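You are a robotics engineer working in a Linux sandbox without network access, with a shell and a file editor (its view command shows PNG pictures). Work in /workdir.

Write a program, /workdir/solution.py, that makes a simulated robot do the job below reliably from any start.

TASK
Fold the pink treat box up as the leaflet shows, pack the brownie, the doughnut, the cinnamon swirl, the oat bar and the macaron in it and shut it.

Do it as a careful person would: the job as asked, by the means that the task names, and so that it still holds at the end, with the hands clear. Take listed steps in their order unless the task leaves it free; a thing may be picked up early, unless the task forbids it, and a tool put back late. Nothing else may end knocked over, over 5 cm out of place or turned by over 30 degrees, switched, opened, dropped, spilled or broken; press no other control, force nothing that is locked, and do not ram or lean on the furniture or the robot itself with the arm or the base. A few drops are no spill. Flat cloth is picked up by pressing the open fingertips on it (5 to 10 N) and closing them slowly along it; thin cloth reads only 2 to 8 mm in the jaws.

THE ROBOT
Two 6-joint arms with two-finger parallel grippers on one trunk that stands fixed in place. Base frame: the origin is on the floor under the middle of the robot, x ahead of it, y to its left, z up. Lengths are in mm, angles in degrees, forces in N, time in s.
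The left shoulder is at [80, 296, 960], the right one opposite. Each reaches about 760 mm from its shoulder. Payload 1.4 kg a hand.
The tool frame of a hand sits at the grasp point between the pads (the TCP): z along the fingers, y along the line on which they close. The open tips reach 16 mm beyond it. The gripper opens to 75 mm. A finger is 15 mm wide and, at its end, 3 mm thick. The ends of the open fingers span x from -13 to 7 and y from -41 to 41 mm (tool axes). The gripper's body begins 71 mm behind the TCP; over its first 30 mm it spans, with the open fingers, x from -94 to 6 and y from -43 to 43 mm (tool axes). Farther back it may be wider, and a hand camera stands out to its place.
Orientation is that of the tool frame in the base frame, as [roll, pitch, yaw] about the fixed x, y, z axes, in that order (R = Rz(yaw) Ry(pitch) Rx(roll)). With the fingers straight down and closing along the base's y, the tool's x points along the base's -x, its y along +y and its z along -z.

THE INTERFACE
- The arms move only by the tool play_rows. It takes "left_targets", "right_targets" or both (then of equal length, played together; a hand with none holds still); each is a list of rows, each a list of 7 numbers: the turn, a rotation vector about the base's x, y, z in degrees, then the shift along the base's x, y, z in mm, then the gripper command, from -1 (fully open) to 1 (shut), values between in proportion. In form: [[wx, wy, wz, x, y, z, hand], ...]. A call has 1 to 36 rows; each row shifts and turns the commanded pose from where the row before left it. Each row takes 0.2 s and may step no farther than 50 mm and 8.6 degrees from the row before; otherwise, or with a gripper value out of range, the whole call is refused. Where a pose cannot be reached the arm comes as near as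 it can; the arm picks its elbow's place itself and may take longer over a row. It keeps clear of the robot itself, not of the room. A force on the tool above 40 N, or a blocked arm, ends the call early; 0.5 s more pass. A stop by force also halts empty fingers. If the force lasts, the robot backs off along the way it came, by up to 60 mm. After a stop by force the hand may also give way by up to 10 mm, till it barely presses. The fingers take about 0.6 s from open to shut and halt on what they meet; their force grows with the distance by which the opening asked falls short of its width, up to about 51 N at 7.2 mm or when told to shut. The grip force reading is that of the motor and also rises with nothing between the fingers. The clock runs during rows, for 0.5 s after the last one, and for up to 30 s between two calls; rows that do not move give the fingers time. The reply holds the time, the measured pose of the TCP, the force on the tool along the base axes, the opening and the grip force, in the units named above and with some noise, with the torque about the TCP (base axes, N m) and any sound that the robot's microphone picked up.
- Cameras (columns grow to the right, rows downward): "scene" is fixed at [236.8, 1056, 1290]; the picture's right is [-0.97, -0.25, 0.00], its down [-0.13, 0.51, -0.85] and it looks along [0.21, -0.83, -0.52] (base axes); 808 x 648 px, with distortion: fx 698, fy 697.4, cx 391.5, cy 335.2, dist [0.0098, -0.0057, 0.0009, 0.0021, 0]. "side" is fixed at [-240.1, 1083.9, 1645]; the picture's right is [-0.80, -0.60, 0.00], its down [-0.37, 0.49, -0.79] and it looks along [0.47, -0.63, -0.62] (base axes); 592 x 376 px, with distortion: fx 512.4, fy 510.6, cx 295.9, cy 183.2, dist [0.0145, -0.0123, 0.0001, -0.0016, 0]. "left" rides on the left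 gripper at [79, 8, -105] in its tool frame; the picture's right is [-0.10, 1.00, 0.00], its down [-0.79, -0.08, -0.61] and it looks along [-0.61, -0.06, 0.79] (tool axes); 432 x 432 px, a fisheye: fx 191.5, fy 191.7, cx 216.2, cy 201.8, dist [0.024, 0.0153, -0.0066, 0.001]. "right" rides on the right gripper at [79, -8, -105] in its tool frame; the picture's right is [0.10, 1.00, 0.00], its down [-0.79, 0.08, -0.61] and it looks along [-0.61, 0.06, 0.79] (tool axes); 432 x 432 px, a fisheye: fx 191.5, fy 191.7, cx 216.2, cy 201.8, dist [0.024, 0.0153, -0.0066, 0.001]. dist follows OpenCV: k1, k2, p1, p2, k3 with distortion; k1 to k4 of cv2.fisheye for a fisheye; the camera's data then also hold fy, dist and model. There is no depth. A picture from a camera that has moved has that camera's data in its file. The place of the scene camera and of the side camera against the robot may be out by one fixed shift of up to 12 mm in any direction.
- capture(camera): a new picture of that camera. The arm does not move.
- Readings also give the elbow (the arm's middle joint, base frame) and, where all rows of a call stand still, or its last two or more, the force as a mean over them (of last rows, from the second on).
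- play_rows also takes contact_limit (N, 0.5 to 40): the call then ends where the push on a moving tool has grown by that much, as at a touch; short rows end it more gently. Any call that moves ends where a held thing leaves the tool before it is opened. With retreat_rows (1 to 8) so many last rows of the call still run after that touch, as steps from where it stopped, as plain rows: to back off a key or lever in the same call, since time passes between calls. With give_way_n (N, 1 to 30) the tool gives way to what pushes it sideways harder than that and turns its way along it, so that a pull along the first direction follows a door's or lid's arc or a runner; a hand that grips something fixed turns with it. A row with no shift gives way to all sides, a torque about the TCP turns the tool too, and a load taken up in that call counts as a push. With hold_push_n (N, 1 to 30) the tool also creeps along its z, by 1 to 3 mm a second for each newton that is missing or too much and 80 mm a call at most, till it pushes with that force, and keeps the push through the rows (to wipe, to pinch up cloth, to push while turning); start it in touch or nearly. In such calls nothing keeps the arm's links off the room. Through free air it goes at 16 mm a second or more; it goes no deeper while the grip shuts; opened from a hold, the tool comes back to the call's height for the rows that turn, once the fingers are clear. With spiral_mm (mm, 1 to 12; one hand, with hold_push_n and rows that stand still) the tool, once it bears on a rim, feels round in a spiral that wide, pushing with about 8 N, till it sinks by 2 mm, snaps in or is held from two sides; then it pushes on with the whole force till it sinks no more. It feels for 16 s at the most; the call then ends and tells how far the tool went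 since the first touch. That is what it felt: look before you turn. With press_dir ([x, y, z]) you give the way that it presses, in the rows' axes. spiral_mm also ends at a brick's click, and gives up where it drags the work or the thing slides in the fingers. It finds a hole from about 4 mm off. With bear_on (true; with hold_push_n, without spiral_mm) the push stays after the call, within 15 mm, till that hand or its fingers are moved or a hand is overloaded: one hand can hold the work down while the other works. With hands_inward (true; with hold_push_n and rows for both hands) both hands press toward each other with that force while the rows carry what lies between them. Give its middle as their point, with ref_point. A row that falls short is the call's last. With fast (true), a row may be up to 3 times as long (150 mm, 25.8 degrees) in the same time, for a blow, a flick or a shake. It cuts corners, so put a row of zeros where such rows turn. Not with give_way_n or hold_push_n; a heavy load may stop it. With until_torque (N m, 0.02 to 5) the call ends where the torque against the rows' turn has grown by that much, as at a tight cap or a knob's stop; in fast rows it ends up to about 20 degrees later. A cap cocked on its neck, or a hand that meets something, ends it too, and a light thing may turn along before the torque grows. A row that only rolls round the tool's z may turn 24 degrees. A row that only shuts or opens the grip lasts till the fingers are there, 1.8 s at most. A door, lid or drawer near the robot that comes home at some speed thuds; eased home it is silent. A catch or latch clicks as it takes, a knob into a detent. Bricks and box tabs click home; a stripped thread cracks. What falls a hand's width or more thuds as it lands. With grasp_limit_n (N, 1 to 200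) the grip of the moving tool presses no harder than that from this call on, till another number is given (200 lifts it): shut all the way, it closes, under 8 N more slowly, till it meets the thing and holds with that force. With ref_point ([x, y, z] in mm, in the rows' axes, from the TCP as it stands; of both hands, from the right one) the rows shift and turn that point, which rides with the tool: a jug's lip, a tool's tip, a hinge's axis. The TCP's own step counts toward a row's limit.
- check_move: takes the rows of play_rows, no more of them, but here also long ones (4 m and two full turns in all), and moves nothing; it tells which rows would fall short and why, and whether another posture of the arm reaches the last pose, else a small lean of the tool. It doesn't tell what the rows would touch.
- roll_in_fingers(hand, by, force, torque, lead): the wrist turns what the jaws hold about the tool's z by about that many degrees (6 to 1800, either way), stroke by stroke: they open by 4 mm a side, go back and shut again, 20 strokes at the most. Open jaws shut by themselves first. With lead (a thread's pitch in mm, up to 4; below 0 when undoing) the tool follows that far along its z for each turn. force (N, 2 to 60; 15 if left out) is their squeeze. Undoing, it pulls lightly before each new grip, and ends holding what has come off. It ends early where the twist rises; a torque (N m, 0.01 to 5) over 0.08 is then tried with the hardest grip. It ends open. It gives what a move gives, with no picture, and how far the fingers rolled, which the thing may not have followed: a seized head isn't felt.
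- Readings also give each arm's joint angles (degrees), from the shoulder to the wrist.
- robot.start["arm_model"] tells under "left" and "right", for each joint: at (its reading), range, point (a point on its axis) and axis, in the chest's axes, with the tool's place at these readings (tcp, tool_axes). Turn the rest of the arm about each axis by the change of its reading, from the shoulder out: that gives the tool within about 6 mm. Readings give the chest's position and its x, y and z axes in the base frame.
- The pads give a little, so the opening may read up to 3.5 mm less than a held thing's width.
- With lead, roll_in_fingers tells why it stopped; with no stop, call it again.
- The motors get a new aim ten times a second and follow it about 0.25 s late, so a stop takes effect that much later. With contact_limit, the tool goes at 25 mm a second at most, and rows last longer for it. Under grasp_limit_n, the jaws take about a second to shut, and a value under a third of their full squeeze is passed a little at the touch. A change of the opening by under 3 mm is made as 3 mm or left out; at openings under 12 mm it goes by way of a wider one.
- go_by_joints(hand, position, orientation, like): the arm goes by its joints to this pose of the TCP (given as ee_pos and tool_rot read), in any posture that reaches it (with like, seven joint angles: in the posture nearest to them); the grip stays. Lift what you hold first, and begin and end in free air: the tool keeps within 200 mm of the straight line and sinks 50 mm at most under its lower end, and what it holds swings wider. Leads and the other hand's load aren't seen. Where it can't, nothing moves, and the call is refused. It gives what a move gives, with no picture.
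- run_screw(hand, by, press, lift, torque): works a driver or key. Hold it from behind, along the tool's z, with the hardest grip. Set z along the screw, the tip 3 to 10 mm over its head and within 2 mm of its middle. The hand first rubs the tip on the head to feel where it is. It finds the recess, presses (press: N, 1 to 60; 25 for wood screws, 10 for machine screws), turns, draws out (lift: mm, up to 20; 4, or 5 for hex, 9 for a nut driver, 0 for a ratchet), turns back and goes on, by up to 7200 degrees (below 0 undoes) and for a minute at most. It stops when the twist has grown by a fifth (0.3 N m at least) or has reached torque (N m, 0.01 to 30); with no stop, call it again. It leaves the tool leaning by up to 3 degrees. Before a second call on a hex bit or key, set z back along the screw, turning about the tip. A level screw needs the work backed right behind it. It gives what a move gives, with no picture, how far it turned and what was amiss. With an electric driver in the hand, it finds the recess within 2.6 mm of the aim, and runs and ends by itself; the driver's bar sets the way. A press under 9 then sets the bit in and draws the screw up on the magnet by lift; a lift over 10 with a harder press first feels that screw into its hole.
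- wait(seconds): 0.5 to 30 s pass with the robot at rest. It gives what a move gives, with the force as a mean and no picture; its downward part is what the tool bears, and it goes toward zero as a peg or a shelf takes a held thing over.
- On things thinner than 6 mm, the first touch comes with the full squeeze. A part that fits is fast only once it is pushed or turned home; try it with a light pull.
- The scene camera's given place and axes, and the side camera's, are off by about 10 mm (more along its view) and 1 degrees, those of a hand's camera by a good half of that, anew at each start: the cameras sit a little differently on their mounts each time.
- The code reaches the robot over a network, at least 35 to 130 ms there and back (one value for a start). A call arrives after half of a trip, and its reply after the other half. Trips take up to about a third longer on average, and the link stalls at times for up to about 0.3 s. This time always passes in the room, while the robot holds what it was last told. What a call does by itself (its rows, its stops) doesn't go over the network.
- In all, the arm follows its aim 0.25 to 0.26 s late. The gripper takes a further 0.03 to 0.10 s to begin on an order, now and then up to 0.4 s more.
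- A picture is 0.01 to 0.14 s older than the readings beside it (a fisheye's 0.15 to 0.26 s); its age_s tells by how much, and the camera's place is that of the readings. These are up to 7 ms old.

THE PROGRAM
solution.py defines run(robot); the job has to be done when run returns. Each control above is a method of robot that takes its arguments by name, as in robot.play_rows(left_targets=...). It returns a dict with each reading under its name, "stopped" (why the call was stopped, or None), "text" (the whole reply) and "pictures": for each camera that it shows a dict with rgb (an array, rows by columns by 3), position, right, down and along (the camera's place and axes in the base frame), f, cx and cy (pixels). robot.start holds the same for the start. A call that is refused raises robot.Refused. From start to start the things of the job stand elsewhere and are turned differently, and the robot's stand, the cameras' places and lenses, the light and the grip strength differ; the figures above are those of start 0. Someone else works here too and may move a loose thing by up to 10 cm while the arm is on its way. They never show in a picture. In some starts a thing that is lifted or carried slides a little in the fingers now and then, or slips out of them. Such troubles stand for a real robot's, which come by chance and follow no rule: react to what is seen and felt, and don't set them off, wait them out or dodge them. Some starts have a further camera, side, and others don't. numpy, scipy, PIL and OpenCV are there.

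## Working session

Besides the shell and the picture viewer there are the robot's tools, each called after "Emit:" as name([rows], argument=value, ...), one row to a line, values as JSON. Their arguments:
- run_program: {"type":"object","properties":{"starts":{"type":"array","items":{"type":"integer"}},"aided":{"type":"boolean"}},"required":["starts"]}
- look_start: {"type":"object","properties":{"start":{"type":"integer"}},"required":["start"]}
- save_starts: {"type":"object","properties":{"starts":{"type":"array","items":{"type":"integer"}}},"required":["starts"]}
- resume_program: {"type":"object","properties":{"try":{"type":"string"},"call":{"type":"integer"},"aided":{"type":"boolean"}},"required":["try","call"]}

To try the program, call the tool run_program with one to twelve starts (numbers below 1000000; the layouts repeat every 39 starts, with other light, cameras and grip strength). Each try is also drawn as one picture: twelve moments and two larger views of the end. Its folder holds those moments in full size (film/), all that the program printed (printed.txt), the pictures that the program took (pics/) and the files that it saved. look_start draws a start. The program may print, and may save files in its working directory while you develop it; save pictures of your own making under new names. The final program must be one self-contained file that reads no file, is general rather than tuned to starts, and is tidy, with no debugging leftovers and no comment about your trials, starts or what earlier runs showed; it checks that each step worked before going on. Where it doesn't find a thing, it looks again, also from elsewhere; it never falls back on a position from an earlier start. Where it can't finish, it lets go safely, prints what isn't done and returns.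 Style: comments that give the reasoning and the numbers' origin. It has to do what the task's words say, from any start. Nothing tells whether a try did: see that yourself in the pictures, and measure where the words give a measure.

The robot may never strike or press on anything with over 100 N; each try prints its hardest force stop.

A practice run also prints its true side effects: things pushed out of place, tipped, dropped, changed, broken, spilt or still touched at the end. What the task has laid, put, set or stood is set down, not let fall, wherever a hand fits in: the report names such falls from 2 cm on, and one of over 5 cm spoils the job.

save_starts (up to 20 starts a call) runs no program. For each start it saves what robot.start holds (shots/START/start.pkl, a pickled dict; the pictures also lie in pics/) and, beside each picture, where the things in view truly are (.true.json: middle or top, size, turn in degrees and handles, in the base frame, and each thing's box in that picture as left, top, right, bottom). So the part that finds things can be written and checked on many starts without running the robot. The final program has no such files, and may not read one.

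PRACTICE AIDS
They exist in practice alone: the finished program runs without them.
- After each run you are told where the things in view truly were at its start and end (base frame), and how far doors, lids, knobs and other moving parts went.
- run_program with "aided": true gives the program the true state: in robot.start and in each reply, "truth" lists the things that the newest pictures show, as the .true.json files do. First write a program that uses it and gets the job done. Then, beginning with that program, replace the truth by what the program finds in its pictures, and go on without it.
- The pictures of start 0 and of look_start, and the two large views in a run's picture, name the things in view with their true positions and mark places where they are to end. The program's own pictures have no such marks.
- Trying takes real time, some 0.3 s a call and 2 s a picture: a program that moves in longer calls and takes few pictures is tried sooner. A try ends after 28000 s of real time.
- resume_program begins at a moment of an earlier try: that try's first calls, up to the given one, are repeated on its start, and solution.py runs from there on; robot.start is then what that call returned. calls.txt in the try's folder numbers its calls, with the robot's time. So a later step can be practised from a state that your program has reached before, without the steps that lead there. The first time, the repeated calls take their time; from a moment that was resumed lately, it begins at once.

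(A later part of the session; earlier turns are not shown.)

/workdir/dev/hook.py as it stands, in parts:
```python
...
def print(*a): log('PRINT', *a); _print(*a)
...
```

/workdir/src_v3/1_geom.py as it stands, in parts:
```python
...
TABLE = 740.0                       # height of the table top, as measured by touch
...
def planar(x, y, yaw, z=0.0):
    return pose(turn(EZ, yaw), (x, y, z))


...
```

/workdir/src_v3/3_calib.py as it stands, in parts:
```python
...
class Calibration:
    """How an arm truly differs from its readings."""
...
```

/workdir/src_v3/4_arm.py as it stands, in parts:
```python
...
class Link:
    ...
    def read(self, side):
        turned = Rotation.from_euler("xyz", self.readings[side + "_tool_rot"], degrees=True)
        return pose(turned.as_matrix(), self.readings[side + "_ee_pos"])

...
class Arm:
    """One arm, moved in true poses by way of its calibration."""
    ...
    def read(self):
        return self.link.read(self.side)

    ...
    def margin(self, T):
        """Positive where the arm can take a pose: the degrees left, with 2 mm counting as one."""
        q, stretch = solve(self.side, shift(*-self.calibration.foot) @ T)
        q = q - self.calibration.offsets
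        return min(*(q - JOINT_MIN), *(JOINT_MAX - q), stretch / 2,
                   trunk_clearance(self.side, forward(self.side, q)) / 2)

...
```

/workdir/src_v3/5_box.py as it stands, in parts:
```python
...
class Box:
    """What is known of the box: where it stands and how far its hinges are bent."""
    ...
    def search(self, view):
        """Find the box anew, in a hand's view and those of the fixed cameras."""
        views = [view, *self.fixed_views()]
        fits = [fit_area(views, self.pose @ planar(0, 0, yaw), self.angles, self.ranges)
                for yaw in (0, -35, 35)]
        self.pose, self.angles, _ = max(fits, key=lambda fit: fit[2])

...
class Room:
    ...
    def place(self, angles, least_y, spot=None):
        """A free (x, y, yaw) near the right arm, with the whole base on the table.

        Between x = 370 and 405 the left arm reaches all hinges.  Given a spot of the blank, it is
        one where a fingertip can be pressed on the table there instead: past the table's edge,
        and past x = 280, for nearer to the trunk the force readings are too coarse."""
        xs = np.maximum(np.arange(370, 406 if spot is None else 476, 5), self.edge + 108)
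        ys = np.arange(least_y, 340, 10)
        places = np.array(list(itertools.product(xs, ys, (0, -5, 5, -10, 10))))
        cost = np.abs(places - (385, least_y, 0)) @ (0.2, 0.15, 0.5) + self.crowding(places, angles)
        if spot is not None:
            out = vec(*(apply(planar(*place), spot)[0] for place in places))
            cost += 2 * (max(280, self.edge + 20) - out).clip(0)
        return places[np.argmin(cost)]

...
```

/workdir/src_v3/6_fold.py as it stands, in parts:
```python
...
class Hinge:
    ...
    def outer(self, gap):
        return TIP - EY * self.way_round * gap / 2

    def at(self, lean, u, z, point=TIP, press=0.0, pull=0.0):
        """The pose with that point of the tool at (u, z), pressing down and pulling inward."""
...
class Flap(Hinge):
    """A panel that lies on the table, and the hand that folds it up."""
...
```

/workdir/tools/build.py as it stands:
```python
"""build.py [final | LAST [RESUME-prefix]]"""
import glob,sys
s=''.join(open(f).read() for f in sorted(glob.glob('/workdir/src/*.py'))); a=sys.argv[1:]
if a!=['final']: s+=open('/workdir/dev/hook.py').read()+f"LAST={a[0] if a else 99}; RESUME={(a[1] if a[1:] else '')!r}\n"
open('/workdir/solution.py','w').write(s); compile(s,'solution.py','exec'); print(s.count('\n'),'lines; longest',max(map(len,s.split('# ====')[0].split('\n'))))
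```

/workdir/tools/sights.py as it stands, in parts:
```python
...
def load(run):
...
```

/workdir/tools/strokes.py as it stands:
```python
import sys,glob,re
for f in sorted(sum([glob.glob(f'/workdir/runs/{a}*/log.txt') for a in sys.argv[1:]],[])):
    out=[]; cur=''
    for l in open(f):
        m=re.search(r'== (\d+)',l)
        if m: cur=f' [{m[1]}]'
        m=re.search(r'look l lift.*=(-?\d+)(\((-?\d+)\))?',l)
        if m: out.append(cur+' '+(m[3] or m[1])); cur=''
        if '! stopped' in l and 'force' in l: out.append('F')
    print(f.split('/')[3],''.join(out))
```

Emit:
run_program(starts=[47,41,48,76,44,66,51,64], aided=true)

```text
start 47: the program ran to its end; ended at 1171 s after 741 calls; force stops 3, the hardest at 40 N; side effects: none; picture: runs/100_start47/film.png
truly, at the start (base frame, mm): pink treat box middle [469.0, 239.0, 741.0], turned 18.0 degrees; brownie middle [440.0, -39.0, 766.0], turned -70.0 degrees; pink treat box inside top [469.0, 240.0, 743.0], turned 18.0 degrees; doughnut middle [521.0, -16.0, 763.0], turned -74.0 degrees; cinnamon swirl middle [603.0, 7.0, 763.0], turned -34.0 degrees; oat bar middle [490.0, -132.0, 763.0], turned 13.0 degrees; macaron middle [605.0, -99.0, 764.0], turned -74.0 degrees; pink treat box left front ear middle [384.0, 101.0, 741.0], turned to -0.0 degrees (shut 90.0, open 0.0); pink treat box left side middle [352.0, 201.0, 741.0], turned to 0.0 degrees (shut 90.0, open 0.0); pink treat box left back ear middle [320.0, 301.0, 741.0], turned to 0.0 degrees (shut 90.0, open 0.0); pink treat box front wall middle [502.0, 138.0, 741.0], turned to -0.0 degrees (shut 90.0, open 0.0); serving board middle [534.0, -69.0, 746.0], turned -74.0 degrees; pink treat box wall top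 middle [511.0, 110.0, 741.0], turned to -0.0 degrees (shut 90.0, open 0.0); pink treat box inner wall middle [520.0, 82.0, 741.0], turned to -0.0 degrees (shut 90.0, open 0.0); pink treat box back wall middle [437.0, 340.0, 741.0], turned to -0.0 degrees (shut 90.0, open 0.0); pink treat box left lid wing middle [298.0, 404.0, 741.0], turned to 0.0 degrees (shut 90.0, open 0.0)
truly, at the end (base frame, mm): pink treat box middle [412.0, 135.0, 741.0], turned 0.0 degrees; brownie middle [368.0, 114.0, 757.0], turned 0.0 degrees; pink treat box inside top [412.0, 137.0, 743.0], turned 0.0 degrees; doughnut middle [359.0, 174.0, 754.0], turned -59.0 degrees; cinnamon swirl middle [603.0, 7.0, 763.0], turned -34.0 degrees; oat bar middle [452.0, 114.0, 754.0], turned 0.0 degrees; macaron middle [413.0, 181.0, 755.0], turned 0.0 degrees; pink treat box lid flap middle [411.0, 401.0, 853.0], turned to 44.4 degrees (shut 90.0, open 0.0); serving board middle [534.0, -69.0, 746.0], turned -74.0 degrees; pink treat box right front ear middle [480.0, 60.0, 768.0], turned to 89.6 degrees (shut 90.0, open 0.0); pink treat box right side middle [509.0, 136.0, 768.0], turned to 89.8 degrees (shut 90.0, open 0.0); pink treat box left lid wing middle [321.0, 322.0, 818.0], turned to 95.4 degrees (shut 90.0, open 0.0); pink treat box lid middle [411.0, 328.0, 799.0], turned to -0.5 degrees (shut 90.0, open 0.0); pink treat box wall top middle [413.0, 59.0, 795.0], turned to 88.5 degrees (shut 90.0, open 0.0); pink treat box front wall middle [413.0, 56.0, 768.0], turned to 89.5 degrees (shut 90.0, open 0.0); pink treat box inner wall middle [413.0, 63.0, 769.0], turned to 90.8 degrees (shut 90.0, open 0.0)
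truly, parts that move: pink treat box left front ear turns from 90 (shut) to 0 (open) degrees: -0 at the start, -0.5 to 153.3 on the way, 89.6 at the end; pink treat box left side turns from 90 (shut) to 0 (open) degrees: 0 at the start, 0 to 134.5 on the way, 89.6 at the end; pink treat box left back ear turns from 90 (shut) to 0 (open) degrees: 0 at the start, -0.7 to 154 on the way, 87.9 at the end; pink treat box front wall turns from 90 (shut) to 0 (open) degrees: -0 at the start, -0.1 to 90.6 on the way, 89.5 at the end; pink treat box wall top turns from 90 (shut) to 0 (open) degrees: -0 at the start, -0.2 to 94.2 on the way, 88.5 at the end; pink treat box inner wall turns from 90 (shut) to 0 (open) degrees: -0 at the start, -0 to 125 on the way, 90.8 at the end; pink treat box back wall turns from 90 (shut) to 0 (open) degrees: -0 at the start, -0.8 to 67.4 on the way, 27 at the end; pink treat box left lid wing turns from 90 (shut) to 0 (open) degrees: 0 at the start, 0 to 161.2 on the way, 95.4 at the end
FAIL Traceback (most recent call last):
  File "solution.py", line 2095, in run
    log(f'== {i} {step[0]} (call {D.calls})'); job.attempt(*step)
                                               ~~~~~~~~~~~^^^^^^^
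  File "solution.py", line 1985, in attempt
    return method(*arguments)
  File "solution.py", line 1940, in pack
    self.packer.pack_one()
    ~~~~~~~~~~~~~~~~~~~~^^
  File "solution.py", line 1632, in pack_one
    self.rake(treat)
    ~~~~~~~~~^^^^^^^
  File "solution.py", line 1541, in rake
    self.go(arm, behind(lean, 0, 50), 85)
    ~~~~~~~^^^^^^^^^^^^^^^^^^^^^^^^^^^^^^
  File "solution.py", line 1444, in go
    arm.anchor()
    ~~~~~~~~~~^^
  File "solution.py", line 738, in anchor
    self.link.adrift.remove(self.side)
    ~~~~~~~~~~~~~~~~~~~~~~~^^^^^^^^^^^
KeyError: 'right'

start 41: the program ran to its end; ended at 991 s after 637 calls; force stops 1, the hardest at 40 N; side effects: none; picture: runs/100_start41/film.png
truly, at the start (base frame, mm): pink treat box middle [512.0, 190.0, 741.0], turned 34.0 degrees; brownie middle [436.0, -80.0, 766.0], turned -85.0 degrees; pink treat box inside top [511.0, 192.0, 743.0], turned 34.0 degrees; doughnut middle [521.0, -79.0, 763.0], turned -89.0 degrees; cinnamon swirl middle [606.0, -77.0, 763.0], turned -49.0 degrees; oat bar middle [461.0, -183.0, 763.0], turned -2.0 degrees; macaron middle [581.0, -181.0, 764.0], turned -89.0 degrees; pink treat box left back ear middle [351.0, 208.0, 741.0], turned to 0.0 degrees (shut 90.0, open 0.0); pink treat box left side middle [410.0, 121.0, 741.0], turned to 0.0 degrees (shut 90.0, open 0.0); pink treat box back wall middle [453.0, 278.0, 741.0], turned to -0.0 degrees (shut 90.0, open 0.0); pink treat box left lid wing middle [301.0, 301.0, 741.0], turned to 0.0 degrees (shut 90.0, open 0.0); pink treat box lid middle [396.0, 361.0, 741.0], turned to -0.0 degrees (shut 90.0, open 0.0); pink treat box left front ear middle [469.0, 34.0, 741.0], turned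 to -0.0 degrees (shut 90.0, open 0.0); pink treat box front wall middle [571.0, 103.0, 741.0], turned to -0.0 degrees (shut 90.0, open 0.0); pink treat box right back ear middle [555.0, 346.0, 741.0], turned to 0.0 degrees (shut 90.0, open 0.0); pink treat box wall top middle [588.0, 78.0, 741.0], turned to -0.0 degrees (shut 90.0, open 0.0)
truly, at the end (base frame, mm): pink treat box middle [410.0, 107.0, 741.0], turned 0.0 degrees; brownie middle [436.0, -80.0, 766.0], turned -85.0 degrees; pink treat box inside top [410.0, 108.0, 743.0], turned 0.0 degrees; doughnut middle [521.0, -79.0, 763.0], turned -89.0 degrees; cinnamon swirl middle [606.0, -77.0, 763.0], turned -49.0 degrees; oat bar middle [461.0, -183.0, 763.0], turned -2.0 degrees; macaron middle [581.0, -181.0, 764.0], turned -89.0 degrees; serving board middle [520.0, -134.0, 746.0], turned -89.0 degrees; pink treat box lid flap middle [409.0, 374.0, 851.0], turned to 44.8 degrees (shut 90.0, open 0.0); pink treat box left lid wing middle [319.0, 294.0, 817.0], turned to 94.8 degrees (shut 90.0, open 0.0); pink treat box lid middle [410.0, 300.0, 798.0], turned to -0.7 degrees (shut 90.0, open 0.0); pink treat box right front ear middle [478.0, 31.0, 768.0], turned to 89.6 degrees (shut 90.0, open 0.0); pink treat box wall top middle [411.0, 31.0, 795.0], turned to 88.4 degrees (shut 90.0, open 0.0); pink treat box right lid wing middle [500.0, 294.0, 817.0], turned to 94.7 degrees (shut 90.0, open 0.0); pink treat box front wall middle [411.0, 27.0, 768.0], turned to 89.5 degrees (shut 90.0, open 0.0); pink treat box inner wall middle [411.0, 34.0, 769.0], turned to 90.8 degrees (shut 90.0, open 0.0)
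truly, parts that move: pink treat box left back ear turns from 90 (shut) to 0 (open) degrees: 0 at the start, -0.6 to 152.4 on the way, 87.1 at the end; pink treat box left side turns from 90 (shut) to 0 (open) degrees: 0 at the start, 0 to 134.3 on the way, 89.5 at the end; pink treat box back wall turns from 90 (shut) to 0 (open) degrees: -0 at the start, -0.7 to 67.1 on the way, 26.6 at the end; pink treat box left lid wing turns from 90 (shut) to 0 (open) degrees: 0 at the start, 0 to 160.1 on the way, 94.8 at the end; pink treat box lid turns from 90 (shut) to 0 (open) degrees: -0 at the start, -0.7 to 0.7 on the way, -0.7 at the end; pink treat box left front ear turns from 90 (shut) to 0 (open) degrees: -0 at the start, -0.2 to 150.7 on the way, 89.6 at the end; pink treat box front wall turns from 90 (shut) to 0 (open) degrees: -0 at the start, -0.1 to 91.5 on the way, 89.5 at the end; pink treat box right back ear turns from 90 (shut) to 0 (open) degrees: 0 at the start, -0.1 to 153.3 on the way, 87.5 at the end
FAIL Traceback (most recent call last):
  File "solution.py", line 2095, in run
    log(f'== {i} {step[0]} (call {D.calls})'); job.attempt(*step)
                                               ~~~~~~~~~~~^^^^^^^
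  File "solution.py", line 1985, in attempt
    return method(*arguments)
  File "solution.py", line 1940, in pack
    self.packer.pack_one()
    ~~~~~~~~~~~~~~~~~~~~^^
  File "solution.py", line 1624, in pack_one
    lying = self.move(treat, self.slot(treat))
  File "solution.py", line 1600, in move
    arm, grip, release = self.pick(treat, goal)
                         ~~~~~~~~~^^^^^^^^^^^^^
  File "solution.py", line 1552, in pick
    self.go(arm, shift(0, 0, 70) @ before, 85)
    ~~~~~~~^^^^^^^^^^^^^^^^^^^^^^^^^^^^^^^^^^^
  File "solution.py", line 1444, in go
    arm.anchor()
    ~~~~~~~~~~^^
  File "solution.py", line 738, in anchor
    self.link.adrift.remove(self.side)
    ~~~~~~~~~~~~~~~~~~~~~~~^^^^^^^^^^^
KeyError: 'right'

start 48: the program ran to its end; ended at 1099 s after 687 calls; force stops 0; side effects: none; picture: runs/100_start48/film.png
truly, at the start (base frame, mm): pink treat box middle [522.0, 224.0, 741.0], turned -35.0 degrees; brownie middle [401.0, -80.0, 766.0], turned -85.0 degrees; pink treat box inside top [523.0, 225.0, 743.0], turned -35.0 degrees; doughnut middle [486.0, -79.0, 763.0], turned -89.0 degrees; cinnamon swirl middle [571.0, -78.0, 763.0], turned -49.0 degrees; oat bar middle [426.0, -183.0, 763.0], turned -2.0 degrees; macaron middle [546.0, -181.0, 764.0], turned -89.0 degrees; pink treat box left front ear middle [361.0, 207.0, 741.0], turned to -0.0 degrees (shut 90.0, open 0.0); pink treat box wall top middle [445.0, 112.0, 741.0], turned to -0.0 degrees (shut 90.0, open 0.0); pink treat box inner wall middle [428.0, 88.0, 741.0], turned to -0.0 degrees (shut 90.0, open 0.0); pink treat box front wall middle [462.0, 136.0, 741.0], turned to -0.0 degrees (shut 90.0, open 0.0); pink treat box left side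 middle [420.0, 293.0, 741.0], turned to 0.0 degrees (shut 90.0, open 0.0); pink treat box right front ear middle [563.0, 67.0, 741.0], turned to -0.0 degrees (shut 90.0, open 0.0); pink treat box left back ear middle [480.0, 380.0, 741.0], turned to 0.0 degrees (shut 90.0, open 0.0); pink treat box back wall middle [582.0, 311.0, 741.0], turned to -0.0 degrees (shut 90.0, open 0.0); pink treat box right side middle [623.0, 154.0, 741.0], turned to 0.0 degrees (shut 90.0, open 0.0)
truly, at the end (base frame, mm): pink treat box middle [405.0, 105.0, 741.0], turned 0.0 degrees; brownie middle [401.0, -80.0, 766.0], turned -85.0 degrees; pink treat box inside top [405.0, 107.0, 743.0], turned 0.0 degrees; doughnut middle [486.0, -79.0, 763.0], turned -89.0 degrees; cinnamon swirl middle [571.0, -78.0, 763.0], turned -49.0 degrees; oat bar middle [426.0, -183.0, 763.0], turned -2.0 degrees; macaron middle [407.0, 149.0, 755.0], turned -11.0 degrees; serving board middle [485.0, -134.0, 746.0], turned -89.0 degrees; pink treat box right front ear middle [472.0, 29.0, 768.0], turned to 89.6 degrees (shut 90.0, open 0.0); pink treat box lid flap middle [407.0, 370.0, 854.0], turned to 46.6 degrees (shut 90.0, open 0.0); pink treat box wall top middle [405.0, 29.0, 795.0], turned to 88.0 degrees (shut 90.0, open 0.0); pink treat box front wall middle [405.0, 26.0, 768.0], turned to 89.5 degrees (shut 90.0, open 0.0); pink treat box inner wall middle [405.0, 33.0, 769.0], turned to 91.2 degrees (shut 90.0, open 0.0); pink treat box right side middle [502.0, 105.0, 768.0], turned to 89.7 degrees (shut 90.0, open 0.0); pink treat box left lid wing middle [316.0, 292.0, 819.0], turned to 96.0 degrees (shut 90.0, open 0.0); pink treat box lid middle [406.0, 298.0, 799.0], turned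 to -0.4 degrees (shut 90.0, open 0.0)
truly, parts that move: pink treat box left front ear turns from 90 (shut) to 0 (open) degrees: -0 at the start, -1.2 to 151.2 on the way, 89.6 at the end; pink treat box wall top turns from 90 (shut) to 0 (open) degrees: -0 at the start, -0.1 to 92.4 on the way, 88 at the end; pink treat box inner wall turns from 90 (shut) to 0 (open) degrees: -0 at the start, -0 to 124.4 on the way, 91.2 at the end; pink treat box front wall turns from 90 (shut) to 0 (open) degrees: -0 at the start, -0.1 to 90.8 on the way, 89.5 at the end; pink treat box left side turns from 90 (shut) to 0 (open) degrees: 0 at the start, 0 to 135.3 on the way, 89.4 at the end; pink treat box right front ear turns from 90 (shut) to 0 (open) degrees: -0 at the start, -0.6 to 150.4 on the way, 89.6 at the end; pink treat box left back ear turns from 90 (shut) to 0 (open) degrees: 0 at the start, -1.3 to 153 on the way, 87.4 at the end; pink treat box back wall turns from 90 (shut) to 0 (open) degrees: -0 at the start, -0.5 to 67.6 on the way, 27.3 at the end
FAIL Traceback (most recent call last):
  File "solution.py", line 2095, in run
    log(f'== {i} {step[0]} (call {D.calls})'); job.attempt(*step)
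                                               ~~~~~~~~~~~^^^^^^^
  File "solution.py", line 1985, in attempt
    return method(*arguments)
  File "solution.py", line 1940, in pack
    self.packer.pack_one()
    ~~~~~~~~~~~~~~~~~~~~^^
  File "solution.py", line 1624, in pack_one
    lying = self.move(treat, self.slot(treat))
  File "solution.py", line 1600, in move
    arm, grip, release = self.pick(treat, goal)
                         ~~~~~~~~~^^^^^^^^^^^^^
  File "solution.py", line 1552, in pick
    self.go(arm, shift(0, 0, 70) @ before, 85)
    ~~~~~~~^^^^^^^^^^^^^^^^^^^^^^^^^^^^^^^^^^^
  File "solution.py", line 1444, in go
    arm.anchor()
    ~~~~~~~~~~^^
  File "solution.py", line 738, in anchor
    self.link.adrift.remove(self.side)
    ~~~~~~~~~~~~~~~~~~~~~~~^^^^^^^^^^^
KeyError: 'right'

start 76: the program ran to its end; ended at 471 s after 298 calls; force stops 0; side effects: treat box is still touched; picture: runs/100_start76/film.png
truly, at the start (base frame, mm): pink treat box middle [347.0, 326.0, 741.0], turned -4.0 degrees; brownie middle [295.0, -6.0, 766.0], turned -74.0 degrees; pink treat box inside top [348.0, 328.0, 743.0], turned -4.0 degrees; doughnut middle [377.0, 12.0, 763.0], turned -78.0 degrees; cinnamon swirl middle [461.0, 30.0, 763.0], turned -38.0 degrees; oat bar middle [339.0, -102.0, 763.0], turned 9.0 degrees; macaron middle [456.0, -76.0, 764.0], turned -78.0 degrees; pink treat box front wall middle [340.0, 220.0, 741.0], turned to -0.0 degrees (shut 90.0, open 0.0); pink treat box wall top middle [338.0, 191.0, 741.0], turned to -0.0 degrees (shut 90.0, open 0.0); pink treat box inner wall middle [336.0, 161.0, 741.0], turned to -0.0 degrees (shut 90.0, open 0.0); pink treat box left front ear middle [217.0, 230.0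, 741.0], turned to -0.0 degrees (shut 90.0, open 0.0); pink treat box left side middle [225.0, 335.0, 741.0], turned to 0.0 degrees (shut 90.0, open 0.0); pink treat box right front ear middle [463.0, 212.0, 741.0], turned to -0.0 degrees (shut 90.0, open 0.0); pink treat box right side middle [470.0, 317.0, 741.0], turned to 0.0 degrees (shut 90.0, open 0.0); pink treat box back wall middle [355.0, 431.0, 741.0], turned to -0.0 degrees (shut 90.0, open 0.0); pink treat box left back ear middle [232.0, 439.0, 741.0], turned to 0.0 degrees (shut 90.0, open 0.0)
truly, at the end (base frame, mm): pink treat box middle [373.0, 274.0, 741.0], turned -1.0 degrees; brownie middle [295.0, -6.0, 766.0], turned -74.0 degrees; pink treat box inside top [373.0, 276.0, 743.0], turned -1.0 degrees; doughnut middle [377.0, 12.0, 763.0], turned -78.0 degrees; cinnamon swirl middle [461.0, 30.0, 763.0], turned -38.0 degrees; oat bar middle [339.0, -102.0, 763.0], turned 9.0 degrees; macaron middle [456.0, -76.0, 764.0], turned -78.0 degrees; pink treat box back wall middle [376.0, 380.0, 741.0], turned to 0.0 degrees (shut 90.0, open 0.0); pink treat box right back ear middle [447.0, 348.0, 773.0], turned to 90.0 degrees (shut 90.0, open 0.0); pink treat box inner wall middle [369.0, 111.0, 752.0], turned to 22.5 degrees (shut 90.0, open 0.0); pink treat box left back ear middle [302.0, 353.0, 773.0], turned to 88.4 degrees (shut 90.0, open 0.0); pink treat box right side middle [474.0, 272.0, 768.0], turned to 79.8 degrees (shut 90.0, open 0.0); pink treat box left side middle [271.0, 277.0, 768.0], turned to 79.3 degrees (shut 90.0, open 0.0); pink treat box wall top middle [369.0, 139.0, 742.0], turned to -0.2 degrees (shut 90.0, open 0.0); pink treat box right front ear middle [443.0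, 196.0, 773.0], turned to 88.5 degrees (shut 90.0, open 0.0); pink treat box left front ear middle [298.0, 200.0, 773.0], turned to 89.4 degrees (shut 90.0, open 0.0)
truly, parts that move: pink treat box front wall turns from 90 (shut) to 0 (open) degrees: -0 at the start, -0.1 to 0.8 on the way, 0.4 at the end; pink treat box wall top turns from 90 (shut) to 0 (open) degrees: -0 at the start, -0.2 to 6.9 on the way, -0.2 at the end; pink treat box inner wall turns from 90 (shut) to 0 (open) degrees: -0 at the start, -0 to 53.4 on the way, 22.5 at the end; pink treat box left front ear turns from 90 (shut) to 0 (open) degrees: -0 at the start, -0.5 to 154.8 on the way, 89.4 at the end; pink treat box left side turns from 90 (shut) to 0 (open) degrees: 0 at the start, 0 to 134.6 on the way, 79.3 at the end; pink treat box right front ear turns from 90 (shut) to 0 (open) degrees: -0 at the start, -1 to 153.7 on the way, 88.5 at the end; pink treat box right side turns from 90 (shut) to 0 (open) degrees: 0 at the start, 0 to 135.1 on the way, 79.8 at the end; pink treat box back wall turns from 90 (shut) to 0 (open) degrees: -0 at the start, -0.3 to 0.3 on the way, 0 at the end
FAIL Traceback (most recent call last):
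  File "solution.py", line 2095, in run
    log(f'== {i} {step[0]} (call {D.calls})'); job.attempt(*step)
                                               ~~~~~~~~~~~^^^^^^^
  File "solution.py", line 1985, in attempt
    return method(*arguments)
  File "solution.py", line 1885, in raise_front
    raise_front_wall(self.box, self.right)
    ~~~~~~~~~~~~~~~~^^^^^^^^^^^^^^^^^^^^^^
  File "solution.py", line 1129, in raise_front_wall
    hinge.approach(-15, 122, 45, tip, 0)
    ~~~~~~~~~~~~~~^^^^^^^^^^^^^^^^^^^^^^
  File "solution.py", line 926, in approach
    self.box.approach(self.arm, lambda: self.at(lean, u, z, point), opening, height)
    ~~~~~~~~~~~~~~~~~^^^^^^^^^^^^^^^^^^^^^^^^^^^^^^^^^^^^^^^^^^^^^^^^^^^^^^^^^^^^^^^
  File "solution.py", line 825, in approach
    arm.anchor()
    ~~~~~~~~~~^^
  File "solution.py", line 738, in anchor
    self.link.adrift.remove(self.side)
    ~~~~~~~~~~~~~~~~~~~~~~~^^^^^^^^^^^
KeyError: 'right'

start 44: the program ran to its end; ended at 221 s after 144 calls; force stops 0; side effects: none; picture: runs/100_start44/film.png
truly, at the start (base frame, mm): pink treat box middle [436.0, 216.0, 741.0], turned -10.0 degrees; brownie middle [257.0, -102.0, 766.0], turned -86.0 degrees; pink treat box inside top [437.0, 217.0, 743.0], turned -10.0 degrees; doughnut middle [342.0, -101.0, 763.0], turned -90.0 degrees; cinnamon swirl middle [427.0, -101.0, 763.0], turned -50.0 degrees; oat bar middle [281.0, -205.0, 763.0], turned -3.0 degrees; macaron middle [401.0, -204.0, 764.0], turned -90.0 degrees; pink treat box left front ear middle [297.0, 133.0, 741.0], turned to -0.0 degrees (shut 90.0, open 0.0); pink treat box wall top middle [413.0, 82.0, 741.0], turned to -0.0 degrees (shut 90.0, open 0.0); pink treat box front wall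 middle [418.0, 111.0, 741.0], turned to -0.0 degrees (shut 90.0, open 0.0); pink treat box inner wall middle [408.0, 53.0, 741.0], turned to -0.0 degrees (shut 90.0, open 0.0); pink treat box left side middle [315.0, 237.0, 741.0], turned to 0.0 degrees (shut 90.0, open 0.0); serving board middle [341.0, -157.0, 746.0], turned -90.0 degrees; pink treat box right front ear middle [540.0, 91.0, 741.0], turned to -0.0 degrees (shut 90.0, open 0.0); pink treat box left back ear middle [333.0, 340.0, 741.0], turned to 0.0 degrees (shut 90.0, open 0.0); pink treat box back wall middle [454.0, 320.0, 741.0], turned to -0.0 degrees (shut 90.0, open 0.0)
truly, at the end (base frame, mm): pink treat box middle [376.0, 193.0, 742.0], turned -1.0 degrees; brownie middle [257.0, -102.0, 766.0], turned -86.0 degrees; pink treat box inside top [376.0, 195.0, 743.0], turned -1.0 degrees; doughnut middle [342.0, -101.0, 763.0], turned -90.0 degrees; cinnamon swirl middle [427.0, -101.0, 763.0], turned -50.0 degrees; oat bar middle [281.0, -205.0, 763.0], turned -3.0 degrees; macaron middle [401.0, -204.0, 764.0], turned -90.0 degrees; pink treat box right side middle [477.0, 191.0, 768.0], turned to 79.2 degrees (shut 90.0, open 0.0); pink treat box right front ear middle [476.0, 86.0, 767.0], turned to -1.0 degrees (shut 90.0, open 0.0); pink treat box right back ear middle [480.0, 296.0, 768.0], turned to -0.9 degrees (shut 90.0, open 0.0); pink treat box front wall middle [374.0, 87.0, 742.0], turned to 0.1 degrees (shut 90.0, open 0.0); pink treat box back wall middle [378.0, 299.0, 742.0], turned to -0.1 degrees (shut 90.0, open 0.0); pink treat box wall top middle [374.0, 57.0, 742.0], turned to -0.0 degrees (shut 90.0, open 0.0); pink treat box inner wall middle [373.0, 28.0, 742.0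], turned to -0.0 degrees (shut 90.0, open 0.0); pink treat box right lid wing middle [492.0, 401.0, 742.0], turned to 0.1 degrees (shut 90.0, open 0.0); pink treat box left side middle [253.0, 195.0, 742.0], turned to 0.3 degrees (shut 90.0, open 0.0)
truly, parts that move: pink treat box left front ear turns from 90 (shut) to 0 (open) degrees: -0 at the start, -0 to 0.3 on the way, 0.3 at the end; pink treat box wall top turns from 90 (shut) to 0 (open) degrees: -0 at the start, -0 to -0 on the way, -0 at the end; pink treat box front wall turns from 90 (shut) to 0 (open) degrees: -0 at the start, -0 to 0.4 on the way, 0.1 at the end; pink treat box inner wall turns from 90 (shut) to 0 (open) degrees: -0 at the start, -0 to -0 on the way, -0 at the end; pink treat box left side turns from 90 (shut) to 0 (open) degrees: 0 at the start, 0 to 0.3 on the way, 0.3 at the end; pink treat box right front ear turns from 90 (shut) to 0 (open) degrees: -0 at the start, -1 to -0 on the way, -1 at the end; pink treat box left back ear turns from 90 (shut) to 0 (open) degrees: 0 at the start, 0 to 0.1 on the way, 0.1 at the end; pink treat box back wall turns from 90 (shut) to 0 (open) degrees: -0 at the start, -0.3 to -0 on the way, -0.1 at the end
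FAIL Traceback (most recent call last):
  File "solution.py", line 2095, in run
    log(f'== {i} {step[0]} (call {D.calls})'); job.attempt(*step)
                                               ~~~~~~~~~~~^^^^^^^
  File "solution.py", line 1985, in attempt
    return method(*arguments)
  File "solution.py", line 1861, in fold_side
    self.fold_flap(name, 190, 136, 6)
    ~~~~~~~~~~~~~~^^^^^^^^^^^^^^^^^^^
  File "solution.py", line 1848, in fold_flap
    self.bring(least_y, (6, 40, 3), flap.edge)
    ~~~~~~~~~~^^^^^^^^^^^^^^^^^^^^^^^^^^^^^^^^
  File "solution.py", line 1835, in bring
    hinge.approach(0, u, 70, TIP, 40, 115)
    ~~~~~~~~~~~~~~^^^^^^^^^^^^^^^^^^^^^^^^
  File "solution.py", line 926, in approach
    self.box.approach(self.arm, lambda: self.at(lean, u, z, point), opening, height)
    ~~~~~~~~~~~~~~~~~^^^^^^^^^^^^^^^^^^^^^^^^^^^^^^^^^^^^^^^^^^^^^^^^^^^^^^^^^^^^^^^
  File "solution.py", line 825, in approach
    arm.anchor()
    ~~~~~~~~~~^^
  File "solution.py", line 738, in anchor
    self.link.adrift.remove(self.side)
    ~~~~~~~~~~~~~~~~~~~~~~~^^^^^^^^^^^
KeyError: 'left'

start 66: the program ran to its end; ended at 1257 s after 768 calls; force stops 1, the hardest at 40 N; side effects: none; picture: runs/100_start66/film.png
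truly, at the start (base frame, mm): pink treat box middle [365.0, 169.0, 741.0], turned -7.0 degrees; brownie middle [251.0, -78.0, 766.0], turned -93.0 degrees; pink treat box inside top [365.0, 171.0, 743.0], turned -7.0 degrees; doughnut middle [335.0, -88.0, 763.0], turned -97.0 degrees; cinnamon swirl middle [420.0, -98.0, 763.0], turned -57.0 degrees; oat bar middle [262.0, -183.0, 763.0], turned -10.0 degrees; macaron middle [381.0, -197.0, 764.0], turned -97.0 degrees; serving board middle [327.0, -142.0, 746.0], turned -97.0 degrees; pink treat box inner wall middle [345.0, 5.0, 741.0], turned to -0.0 degrees (shut 90.0, open 0.0); pink treat box wall top middle [349.0, 34.0, 741.0], turned to -0.0 degrees (shut 90.0, open 0.0); pink treat box left front ear middle [230.0, 79.0, 741.0], turned to -0.0 degrees (shut 90.0, open 0.0); pink treat box front wall middle [352.0, 64.0, 741.0], turned to -0.0 degrees (shut 90.0, open 0.0); pink treat box left side middle [243.0, 183.0, 741.0], turned to 0.0 degrees (shut 90.0, open 0.0); pink treat box right front ear middle [475.0, 50.0, 741.0], turned to -0.0 degrees (shut 90.0, open 0.0); pink treat box left back ear middle [255.0, 288.0, 741.0], turned to 0.0 degrees (shut 90.0, open 0.0); pink treat box back wall middle [377.0, 274.0, 741.0], turned to -0.0 degrees (shut 90.0, open 0.0)
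truly, at the end (base frame, mm): pink treat box middle [396.0, 88.0, 741.0], turned -2.0 degrees; brownie middle [350.0, 71.0, 757.0], turned -2.0 degrees; pink treat box inside top [396.0, 90.0, 743.0], turned -2.0 degrees; doughnut middle [348.0, 132.0, 754.0], turned -95.0 degrees; cinnamon swirl middle [451.0, 129.0, 754.0], turned -57.0 degrees; oat bar middle [432.0, 66.0, 754.0], turned -3.0 degrees; macaron middle [398.0, 136.0, 755.0], turned -9.0 degrees; serving board middle [327.0, -142.0, 746.0], turned -97.0 degrees; pink treat box left back ear middle [331.0, 166.0, 768.0], turned to 89.5 degrees (shut 90.0, open 0.0); pink treat box back wall middle [398.0, 168.0, 768.0], turned to 87.7 degrees (shut 90.0, open 0.0); pink treat box right back ear middle [466.0, 162.0, 768.0], turned to 89.5 degrees (shut 90.0, open 0.0); pink treat box lid middle [396.0, 95.0, 794.0], turned to 93.0 degrees (shut 90.0, open 0.0); pink treat box left lid wing middle [306.0, 94.0, 773.0], turned to 95.9 degrees (shut 90.0, open 0.0); pink treat box left side middle [299.0, 91.0, 768.0], turned to 89.4 degrees (shut 90.0, open 0.0); pink treat box right lid wing middle [486.0, 89.0, 773.0], turned to 97.6 degrees (shut 90.0, open 0.0); pink treat box right side middle [493.0, 85.0, 768.0], turned to 89.4 degrees (shut 90.0, open 0.0)
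truly, parts that move: pink treat box inner wall turns from 90 (shut) to 0 (open) degrees: -0 at the start, -0 to 125.9 on the way, 90.9 at the end; pink treat box wall top turns from 90 (shut) to 0 (open) degrees: -0 at the start, -0.1 to 89.7 on the way, 88.3 at the end; pink treat box left front ear turns from 90 (shut) to 0 (open) degrees: -0 at the start, -0.1 to 153.6 on the way, 89.6 at the end; pink treat box front wall turns from 90 (shut) to 0 (open) degrees: -0 at the start, -0.1 to 90.8 on the way, 89.5 at the end; pink treat box left side turns from 90 (shut) to 0 (open) degrees: 0 at the start, 0 to 134.1 on the way, 89.4 at the end; pink treat box right front ear turns from 90 (shut) to 0 (open) degrees: -0 at the start, -1.6 to 153.9 on the way, 89.6 at the end; pink treat box left back ear turns from 90 (shut) to 0 (open) degrees: 0 at the start, -0.2 to 152.5 on the way, 89.5 at the end; pink treat box back wall turns from 90 (shut) to 0 (open) degrees: -0 at the start, -0.2 to 90.5 on the way, 87.7 at the end

start 51: the program ran to its end; ended at 195 s after 131 calls; force stops 0; side effects: none; picture: runs/100_start51/film.png
truly, at the start (base frame, mm): pink treat box middle [364.0, 143.0, 741.0], turned 14.0 degrees; brownie middle [449.0, -267.0, 766.0], turned 91.0 degrees; pink treat box inside top [364.0, 145.0, 743.0], turned 14.0 degrees; doughnut middle [364.0, -263.0, 763.0], turned 87.0 degrees; cinnamon swirl middle [279.0, -258.0, 763.0], turned 127.0 degrees; oat bar middle [431.0, -163.0, 763.0], turned 174.0 degrees; macaron middle [312.0, -157.0, 764.0], turned 87.0 degrees; serving board middle [369.0, -208.0, 746.0], turned 87.0 degrees; pink treat box left front ear middle [270.0, 12.0, 741.0], turned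 to -0.0 degrees (shut 90.0, open 0.0); pink treat box left side middle [245.0, 114.0, 741.0], turned to 0.0 degrees (shut 90.0, open 0.0); pink treat box front wall middle [390.0, 41.0, 741.0], turned to -0.0 degrees (shut 90.0, open 0.0); pink treat box wall top middle [397.0, 12.0, 741.0], turned to -0.0 degrees (shut 90.0, open 0.0); pink treat box inner wall middle [404.0, -17.0, 741.0], turned to -0.0 degrees (shut 90.0, open 0.0); pink treat box left back ear middle [220.0, 216.0, 741.0], turned to 0.0 degrees (shut 90.0, open 0.0); pink treat box back wall middle [339.0, 246.0, 741.0], turned to -0.0 degrees (shut 90.0, open 0.0); pink treat box right front ear middle [509.0, 71.0, 741.0], turned to -0.0 degrees (shut 90.0, open 0.0)
truly, at the end (base frame, mm): pink treat box middle [368.0, 189.0, 742.0], turned 1.0 degrees; brownie middle [449.0, -267.0, 766.0], turned 91.0 degrees; pink treat box inside top [368.0, 190.0, 743.0], turned 1.0 degrees; doughnut middle [364.0, -263.0, 763.0], turned 87.0 degrees; cinnamon swirl middle [279.0, -258.0, 763.0], turned 127.0 degrees; oat bar middle [431.0, -163.0, 763.0], turned 174.0 degrees; macaron middle [312.0, -157.0, 764.0], turned 87.0 degrees; pink treat box right side middle [469.0, 190.0, 768.0], turned to 78.9 degrees (shut 90.0, open 0.0); pink treat box right front ear middle [471.0, 85.0, 767.0], turned to -0.4 degrees (shut 90.0, open 0.0); pink treat box right back ear middle [468.0, 295.0, 767.0], turned to -0.3 degrees (shut 90.0, open 0.0); pink treat box front wall middle [369.0, 83.0, 742.0], turned to 0.0 degrees (shut 90.0, open 0.0); pink treat box back wall middle [366.0, 294.0, 742.0], turned to -0.0 degrees (shut 90.0, open 0.0); pink treat box wall top middle [370.0, 53.0, 742.0], turned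 to -0.0 degrees (shut 90.0, open 0.0); pink treat box inner wall middle [370.0, 24.0, 742.0], turned to -0.0 degrees (shut 90.0, open 0.0); pink treat box right lid wing middle [477.0, 400.0, 742.0], turned to 0.0 degrees (shut 90.0, open 0.0); box leaflet middle [730.0, 154.0, 873.0], turned -84.0 degrees
truly, parts that move: pink treat box left front ear turns from 90 (shut) to 0 (open) degrees: -0 at the start, -0 to 0.3 on the way, 0.3 at the end; pink treat box left side turns from 90 (shut) to 0 (open) degrees: 0 at the start, 0 to 0.9 on the way, 0.7 at the end; pink treat box front wall turns from 90 (shut) to 0 (open) degrees: -0 at the start, -0 to 0.2 on the way, 0 at the end; pink treat box wall top turns from 90 (shut) to 0 (open) degrees: -0 at the start, -0 to -0 on the way, -0 at the end; pink treat box inner wall turns from 90 (shut) to 0 (open) degrees: -0 at the start, -0 to -0 on the way, -0 at the end; pink treat box left back ear turns from 90 (shut) to 0 (open) degrees: 0 at the start, 0 to 0.3 on the way, 0.3 at the end; pink treat box back wall turns from 90 (shut) to 0 (open) degrees: -0 at the start, -0.4 to 0.3 on the way, -0 at the end; pink treat box right front ear turns from 90 (shut) to 0 (open) degrees: -0 at the start, -0.4 to -0 on the way, -0.4 at the end
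FAIL Traceback (most recent call last):
  File "solution.py", line 2095, in run
    log(f'== {i} {step[0]} (call {D.calls})'); job.attempt(*step)
                                               ~~~~~~~~~~~^^^^^^^
  File "solution.py", line 1985, in attempt
    return method(*arguments)
  File "solution.py", line 1861, in fold_side
    self.fold_flap(name, 190, 136, 6)
    ~~~~~~~~~~~~~~^^^^^^^^^^^^^^^^^^^
  File "solution.py", line 1848, in fold_flap
    self.bring(least_y, (6, 40, 3), flap.edge)
    ~~~~~~~~~~^^^^^^^^^^^^^^^^^^^^^^^^^^^^^^^^
  File "solution.py", line 1835, in bring
    hinge.approach(0, u, 70, TIP, 40, 115)
    ~~~~~~~~~~~~~~^^^^^^^^^^^^^^^^^^^^^^^^
  File "solution.py", line 926, in approach
    self.box.approach(self.arm, lambda: self.at(lean, u, z, point), opening, height)
    ~~~~~~~~~~~~~~~~~^^^^^^^^^^^^^^^^^^^^^^^^^^^^^^^^^^^^^^^^^^^^^^^^^^^^^^^^^^^^^^^
  File "solution.py", line 825, in approach
    arm.anchor()
    ~~~~~~~~~~^^
  File "solution.py", line 738, in anchor
    self.link.adrift.remove(self.side)
    ~~~~~~~~~~~~~~~~~~~~~~~^^^^^^^^^^^
KeyError: 'left'

start 64: the program ran to its end; ended at 225 s after 148 calls; force stops 0; side effects: none; picture: runs/100_start64/film.png
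truly, at the start (base frame, mm): pink treat box middle [336.0, 146.0, 741.0], turned 11.0 degrees; brownie middle [253.0, -134.0, 766.0], turned -80.0 degrees; pink treat box inside top [336.0, 148.0, 743.0], turned 11.0 degrees; doughnut middle [337.0, -125.0, 763.0], turned -84.0 degrees; cinnamon swirl middle [422.0, -116.0, 763.0], turned -44.0 degrees; oat bar middle [287.0, -234.0, 763.0], turned 3.0 degrees; macaron middle [406.0, -221.0, 764.0], turned -84.0 degrees; pink treat box left front ear middle [236.0, 19.0, 741.0], turned to -0.0 degrees (shut 90.0, open 0.0); serving board middle [341.0, -180.0, 746.0], turned -84.0 degrees; pink treat box front wall middle [357.0, 42.0, 741.0], turned to -0.0 degrees (shut 90.0, open 0.0); pink treat box left side middle [215.0, 122.0, 741.0], turned to 0.0 degrees (shut 90.0, open 0.0); pink treat box wall top middle [362.0, 13.0, 741.0], turned to -0.0 degrees (shut 90.0, open 0.0); pink treat box inner wall middle [368.0, -16.0, 741.0], turned to -0.0 degrees (shut 90.0, open 0.0); pink treat box left back ear middle [196.0, 226.0, 741.0], turned to 0.0 degrees (shut 90.0, open 0.0); pink treat box back wall middle [316.0, 250.0, 741.0], turned to -0.0 degrees (shut 90.0, open 0.0); pink treat box right front ear middle [477.0, 66.0, 741.0], turned to -0.0 degrees (shut 90.0, open 0.0)
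truly, at the end (base frame, mm): pink treat box middle [440.0, 184.0, 742.0], turned 10.0 degrees; brownie middle [253.0, -134.0, 766.0], turned -80.0 degrees; pink treat box inside top [439.0, 185.0, 743.0], turned 10.0 degrees; doughnut middle [337.0, -125.0, 763.0], turned -84.0 degrees; cinnamon swirl middle [422.0, -116.0, 763.0], turned -44.0 degrees; oat bar middle [287.0, -234.0, 763.0], turned 3.0 degrees; macaron middle [406.0, -221.0, 764.0], turned -84.0 degrees; box leaflet middle [655.0, 215.0, 873.0], turned -84.0 degrees; pink treat box right side middle [540.0, 202.0, 768.0], turned to 79.3 degrees (shut 90.0, open 0.0); pink treat box right back ear middle [521.0, 305.0, 768.0], turned to -0.9 degrees (shut 90.0, open 0.0); pink treat box right front ear middle [559.0, 98.0, 768.0], turned to -0.9 degrees (shut 90.0, open 0.0); pink treat box right lid wing middle [513.0, 410.0, 742.0], turned to -0.4 degrees (shut 90.0, open 0.0); pink treat box back wall middle [421.0, 288.0, 742.0], turned to 0.0 degrees (shut 90.0, open 0.0); serving board middle [341.0, -180.0, 746.0], turned -84.0 degrees; pink treat box front wall middle [459.0, 80.0, 742.0], turned to 0.0 degrees (shut 90.0, open 0.0); pink treat box lid middle [403.0, 387.0, 742.0], turned to 0.2 degrees (shut 90.0, open 0.0)
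truly, parts that move: pink treat box left front ear turns from 90 (shut) to 0 (open) degrees: -0 at the start, -0 to 0.1 on the way, 0.1 at the end; pink treat box front wall turns from 90 (shut) to 0 (open) degrees: -0 at the start, -0 to 0.2 on the way, 0 at the end; pink treat box left side turns from 90 (shut) to 0 (open) degrees: 0 at the start, 0 to 0.8 on the way, 0.7 at the end; pink treat box wall top turns from 90 (shut) to 0 (open) degrees: -0 at the start, -0 to -0 on the way, 0 at the end; pink treat box inner wall turns from 90 (shut) to 0 (open) degrees: -0 at the start, -0 to -0 on the way, 0 at the end; pink treat box left back ear turns from 90 (shut) to 0 (open) degrees: 0 at the start, 0 to 0.3 on the way, 0.3 at the end; pink treat box back wall turns from 90 (shut) to 0 (open) degrees: -0 at the start, -0.1 to 0.3 on the way, 0 at the end; pink treat box right front ear turns from 90 (shut) to 0 (open) degrees: -0 at the start, -0.9 to -0 on the way, -0.9 at the end
fold the left side: the box is out of reach
FAIL Traceback (most recent call last):
  File "solution.py", line 1985, in attempt
    return method(*arguments)
  File "solution.py", line 1861, in fold_side
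    self.fold_flap(name, 190, 136, 6)
    ~~~~~~~~~~~~~~^^^^^^^^^^^^^^^^^^^
  File "solution.py", line 1849, in fold_flap
    flap.lift()
    ~~~~~~~~~^^
  File "solution.py", line 996, in lift
    held = self.stroke(*((32, 15) if fresh else (46, 20)), height) and not fresh
           ~~~~~~~~~~~^^^^^^^^^^^^^^^^^^^^^^^^^^^^^^^^^^^^^^^^^^^^
  File "solution.py", line 960, in stroke
    self.approach(-6, width + 5, 25, outer, gap, height)
    ~~~~~~~~~~~~~^^^^^^^^^^^^^^^^^^^^^^^^^^^^^^^^^^^^^^^
  File "solution.py", line 926, in approach
    self.box.approach(self.arm, lambda: self.at(lean, u, z, point), opening, height)
    ~~~~~~~~~~~~~~~~~^^^^^^^^^^^^^^^^^^^^^^^^^^^^^^^^^^^^^^^^^^^^^^^^^^^^^^^^^^^^^^^
  File "solution.py", line 823, in approach
    raise Stopped("the box is out of reach")
<run_path>.Stopped: the box is out of reach

During handling of the above exception, another exception occurred:

Traceback (most recent call last):
  File "solution.py", line 2095, in run
    log(f'== {i} {step[0]} (call {D.calls})'); job.attempt(*step)
                                               ~~~~~~~~~~~^^^^^^^
  File "solution.py", line 1988, in attempt
    self.clear_hands()
    ~~~~~~~~~~~~~~~~^^
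  File "solution.py", line 1978, in clear_hands
    action(arm)
    ~~~~~~^^^^^
  File "solution.py", line 750, in withdraw
    return self.anchor()
           ~~~~~~~~~~~^^
  File "solution.py", line 738, in anchor
    self.link.adrift.remove(self.side)
    ~~~~~~~~~~~~~~~~~~~~~~~^^^^^^^^^^^
KeyError: 'left'
```

```bash
cd /workdir; sed -i 's/adrift.remove(/adrift.discard(/' src/4_arm.py; tools/lg 100_start64 3 | cut -c1-130 | head -14; cat > /tmp/r.py <<'EOF'
exec(open('/workdir/tools/lib.py').read())
S=pickle.load(open('runs/100_start64/state3.pkl','rb'))
a=Arm.__new__(Arm); a.side='left'; a.calibration=Calibration('left',S['left'][0]); print(S['left'][0])
for name,y in (('left side',190),('left wing',140)):
  for x in (410,425,440,470):
    print(name,x,[(w,(f:=Flap(Box(None,planar(x,y,w,TABLE)),a,name)).way_round,round(f.ease),round(a.margin(f.at(-6,f.width+5,25,f.outer(f.width+10))))) for w in (-10,-5,0,5,10)])
EOF
python3 /tmp/r.py; python3 tools/strokes.py 100; grep -h -B1 'FAIL' runs/100_start{76,44,51,47,41,48}/log.txt | grep ' t ' | cut -c1-120
```

```text
## 100_start64
200 == 3 fold the left side (call 129)
205 look l bring+18 #12 d0 n183 a0.99 z-0.5 err -11.9,1.8,0.2
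208 look l bring+18 #13 d0 n131 a0.99 z0.1 err -12.2,2.1,0.0
209 m l bring+19 p95,1,29 e-2,1,-3 F3,-1,-0 g28.1/0 | 396,186,1
210 m l bring+20 p97,-0,31 e1,-0,-1 F1,-1,0 g11.0/0 | 393,186,1
211 m l bring+20 p96,-0,31 e-0,-0,-1 F3,-1,0 g2.3/24 | 397,186,1 RS=90
212 m l bring+20 p96,1,31 e-0,1,-1 F-1,1,-1 g2.3/25 | 397,185,1
215 m l carry+4 p139,15,32 e-3,-1,0 F-3,1,1 g2.3/25 | 439,184,10 z743
217 m l bring+22 p103,-1,73 e-1,-1,-2 F-2,1,-1 g40.3/0 | 440,184,10 RS=79
218 look l bring+23 #14 d4 n94 a0.99 z0.8 err -10.6,1.7,0.4
218 PRINT fold the left side: the box is out of reach
225 PRINT FAIL Traceback (most recent call last):
  File "solution.py", line 1985, in attempt
[  0.1  -0.    0.8   2.7   0.6   0.6   0.1   0.3  -1.1  -0.1  -0.3   0.2 -11.3  -1.9   5.5]
left side 410 [(-10, -1, -3, 26), (-5, -1, -1, 18), (0, -1, 0, 10), (5, -1, 2, 1), (10, 1, -3, 29)]
left side 425 [(-10, -1, -7, 27), (-5, -1, -5, 19), (0, -1, -4, 11), (5, -1, -2, 3), (10, -1, -5, -5)]
left side 440 [(-10, -1, -11, 28), (-5, -1, -10, 20), (0, -1, -8, 12), (5, -1, -6, 4), (10, -1, -4, -4)]
left side 470 [(-10, 1, -30, 45), (-5, -1, -27, 21), (0, -1, -22, 14), (5, -1, -18, 6), (10, -1, -14, -2)]
left wing 410 [(-10, 1, -8, 12), (-5, 1, -4, 18), (0, 1, 0, 26), (5, 1, 3, 24), (10, -1, 7, 9)]
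left wing 425 [(-10, 1, -13, 12), (-5, 1, -8, 19), (0, 1, -4, 26), (5, 1, 0, 27), (10, -1, 4, 17)]
left wing 440 [(-10, 1, -20, 12), (-5, 1, -13, 19), (0, 1, -8, 26), (5, 1, -4, 31), (10, -1, 0, 24)]
left wing 470 [(-10, -1, -29, 57), (-5, -1, -30, 52), (0, 1, -22, 26), (5, 1, -14, 34), (10, -1, -7, 34)]
100_start41  [1] 14 30 [3] 12 14 24 [4] 10 24 [11] 14 31 [12] 15 31 [13] 15 29
100_start44  [1] 12 28
100_start47  [1] 13 14 14 29 [3] 12 15 24 [4] 10 26 [11] 13 30 [12] 15 31 [13] 15 26
100_start48  [1] 0 11 29 [3] 11 22 [4] 9 24 [11] 14 31 [12] 14 32 [13] 15 26
100_start51  [1] 13 30
100_start64  [1] 11 29
100_start66  [1] 13 27 [3] 14 14 29 [4] 8 23 [11] 13 30 [12] 15 31 [13] 15 31
100_start76  [1] 14 32 [3] 12 26 [4] 9 22
470   t r raise_front_wall+5 p-11,-199,82 e2,3,2 F-2,-3,0 g0.0/39 | 373,274,-1
221   t l bring+18 p101,1,116 e-3,1,1 F-4,0,1 g40.0/0 | 376,193,-1
194   t l bring+18 p102,-2,116 e-2,-2,1 F-1,-0,1 g40.0/0 | 368,189,1
1170   t r go+4 p245,-101,63 e1,1,3 F-4,-3,1 g74.7/0 | 412,135,0
990   t r go+4 p177,-282,83 e-3,-1,-6 F1,-1,-1 g74.8/0 | 410,107,0
1098   t r go+4 p166,-182,85 e-2,-0,-3 F4,2,-0 g75.0/0 | 405,105,0
```

```bash
cd /workdir; sed -i 's/(0, -5, 5, -10, 10))))/(0, -5, 5, -10))))/' src/5_box.py; cat > tools/names.py <<'EOF'
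import symtable,builtins,re
s=open('/workdir/solution.py').read(); t=symtable.symtable(s,'s','exec'); top={x.get_name() for x in t.get_symbols() if x.is_assigned() or x.is_imported()}
def walk(t):
    for x in t.get_symbols():
        if x.is_global() and x.get_name() not in top and not hasattr(builtins,x.get_name()): print('undefined',x.get_name(),'in',t.get_name())
    for c in t.get_children(): walk(c)
walk(t); b=s.split('DEV ONLY')[0]
for n in set(re.findall(r'def (\w+)',b))|{n for n in top if re.search(rf'\b{n}\b',b)}:
    if len(re.findall(rf'\b{n}\b',b))<2 and n not in('run','__init__'): print('unused',n)
EOF
python3 tools/build.py 99 100; python3 tools/names.py; grep '== 1[5-9]' runs/100_start{47,41,48}/log.txt | tail -4
```

```text
2101 lines; longest 104
runs/100_start47/log.txt:1165 == 19 pack treat 5 of 5 (call 739)
runs/100_start41/log.txt:956 == 15 pack treat 1 of 5 (call 613)
runs/100_start48/log.txt:1024 == 15 pack treat 1 of 5 (call 644)
runs/100_start48/log.txt:1088 == 16 pack treat 2 of 5 (call 684)
```

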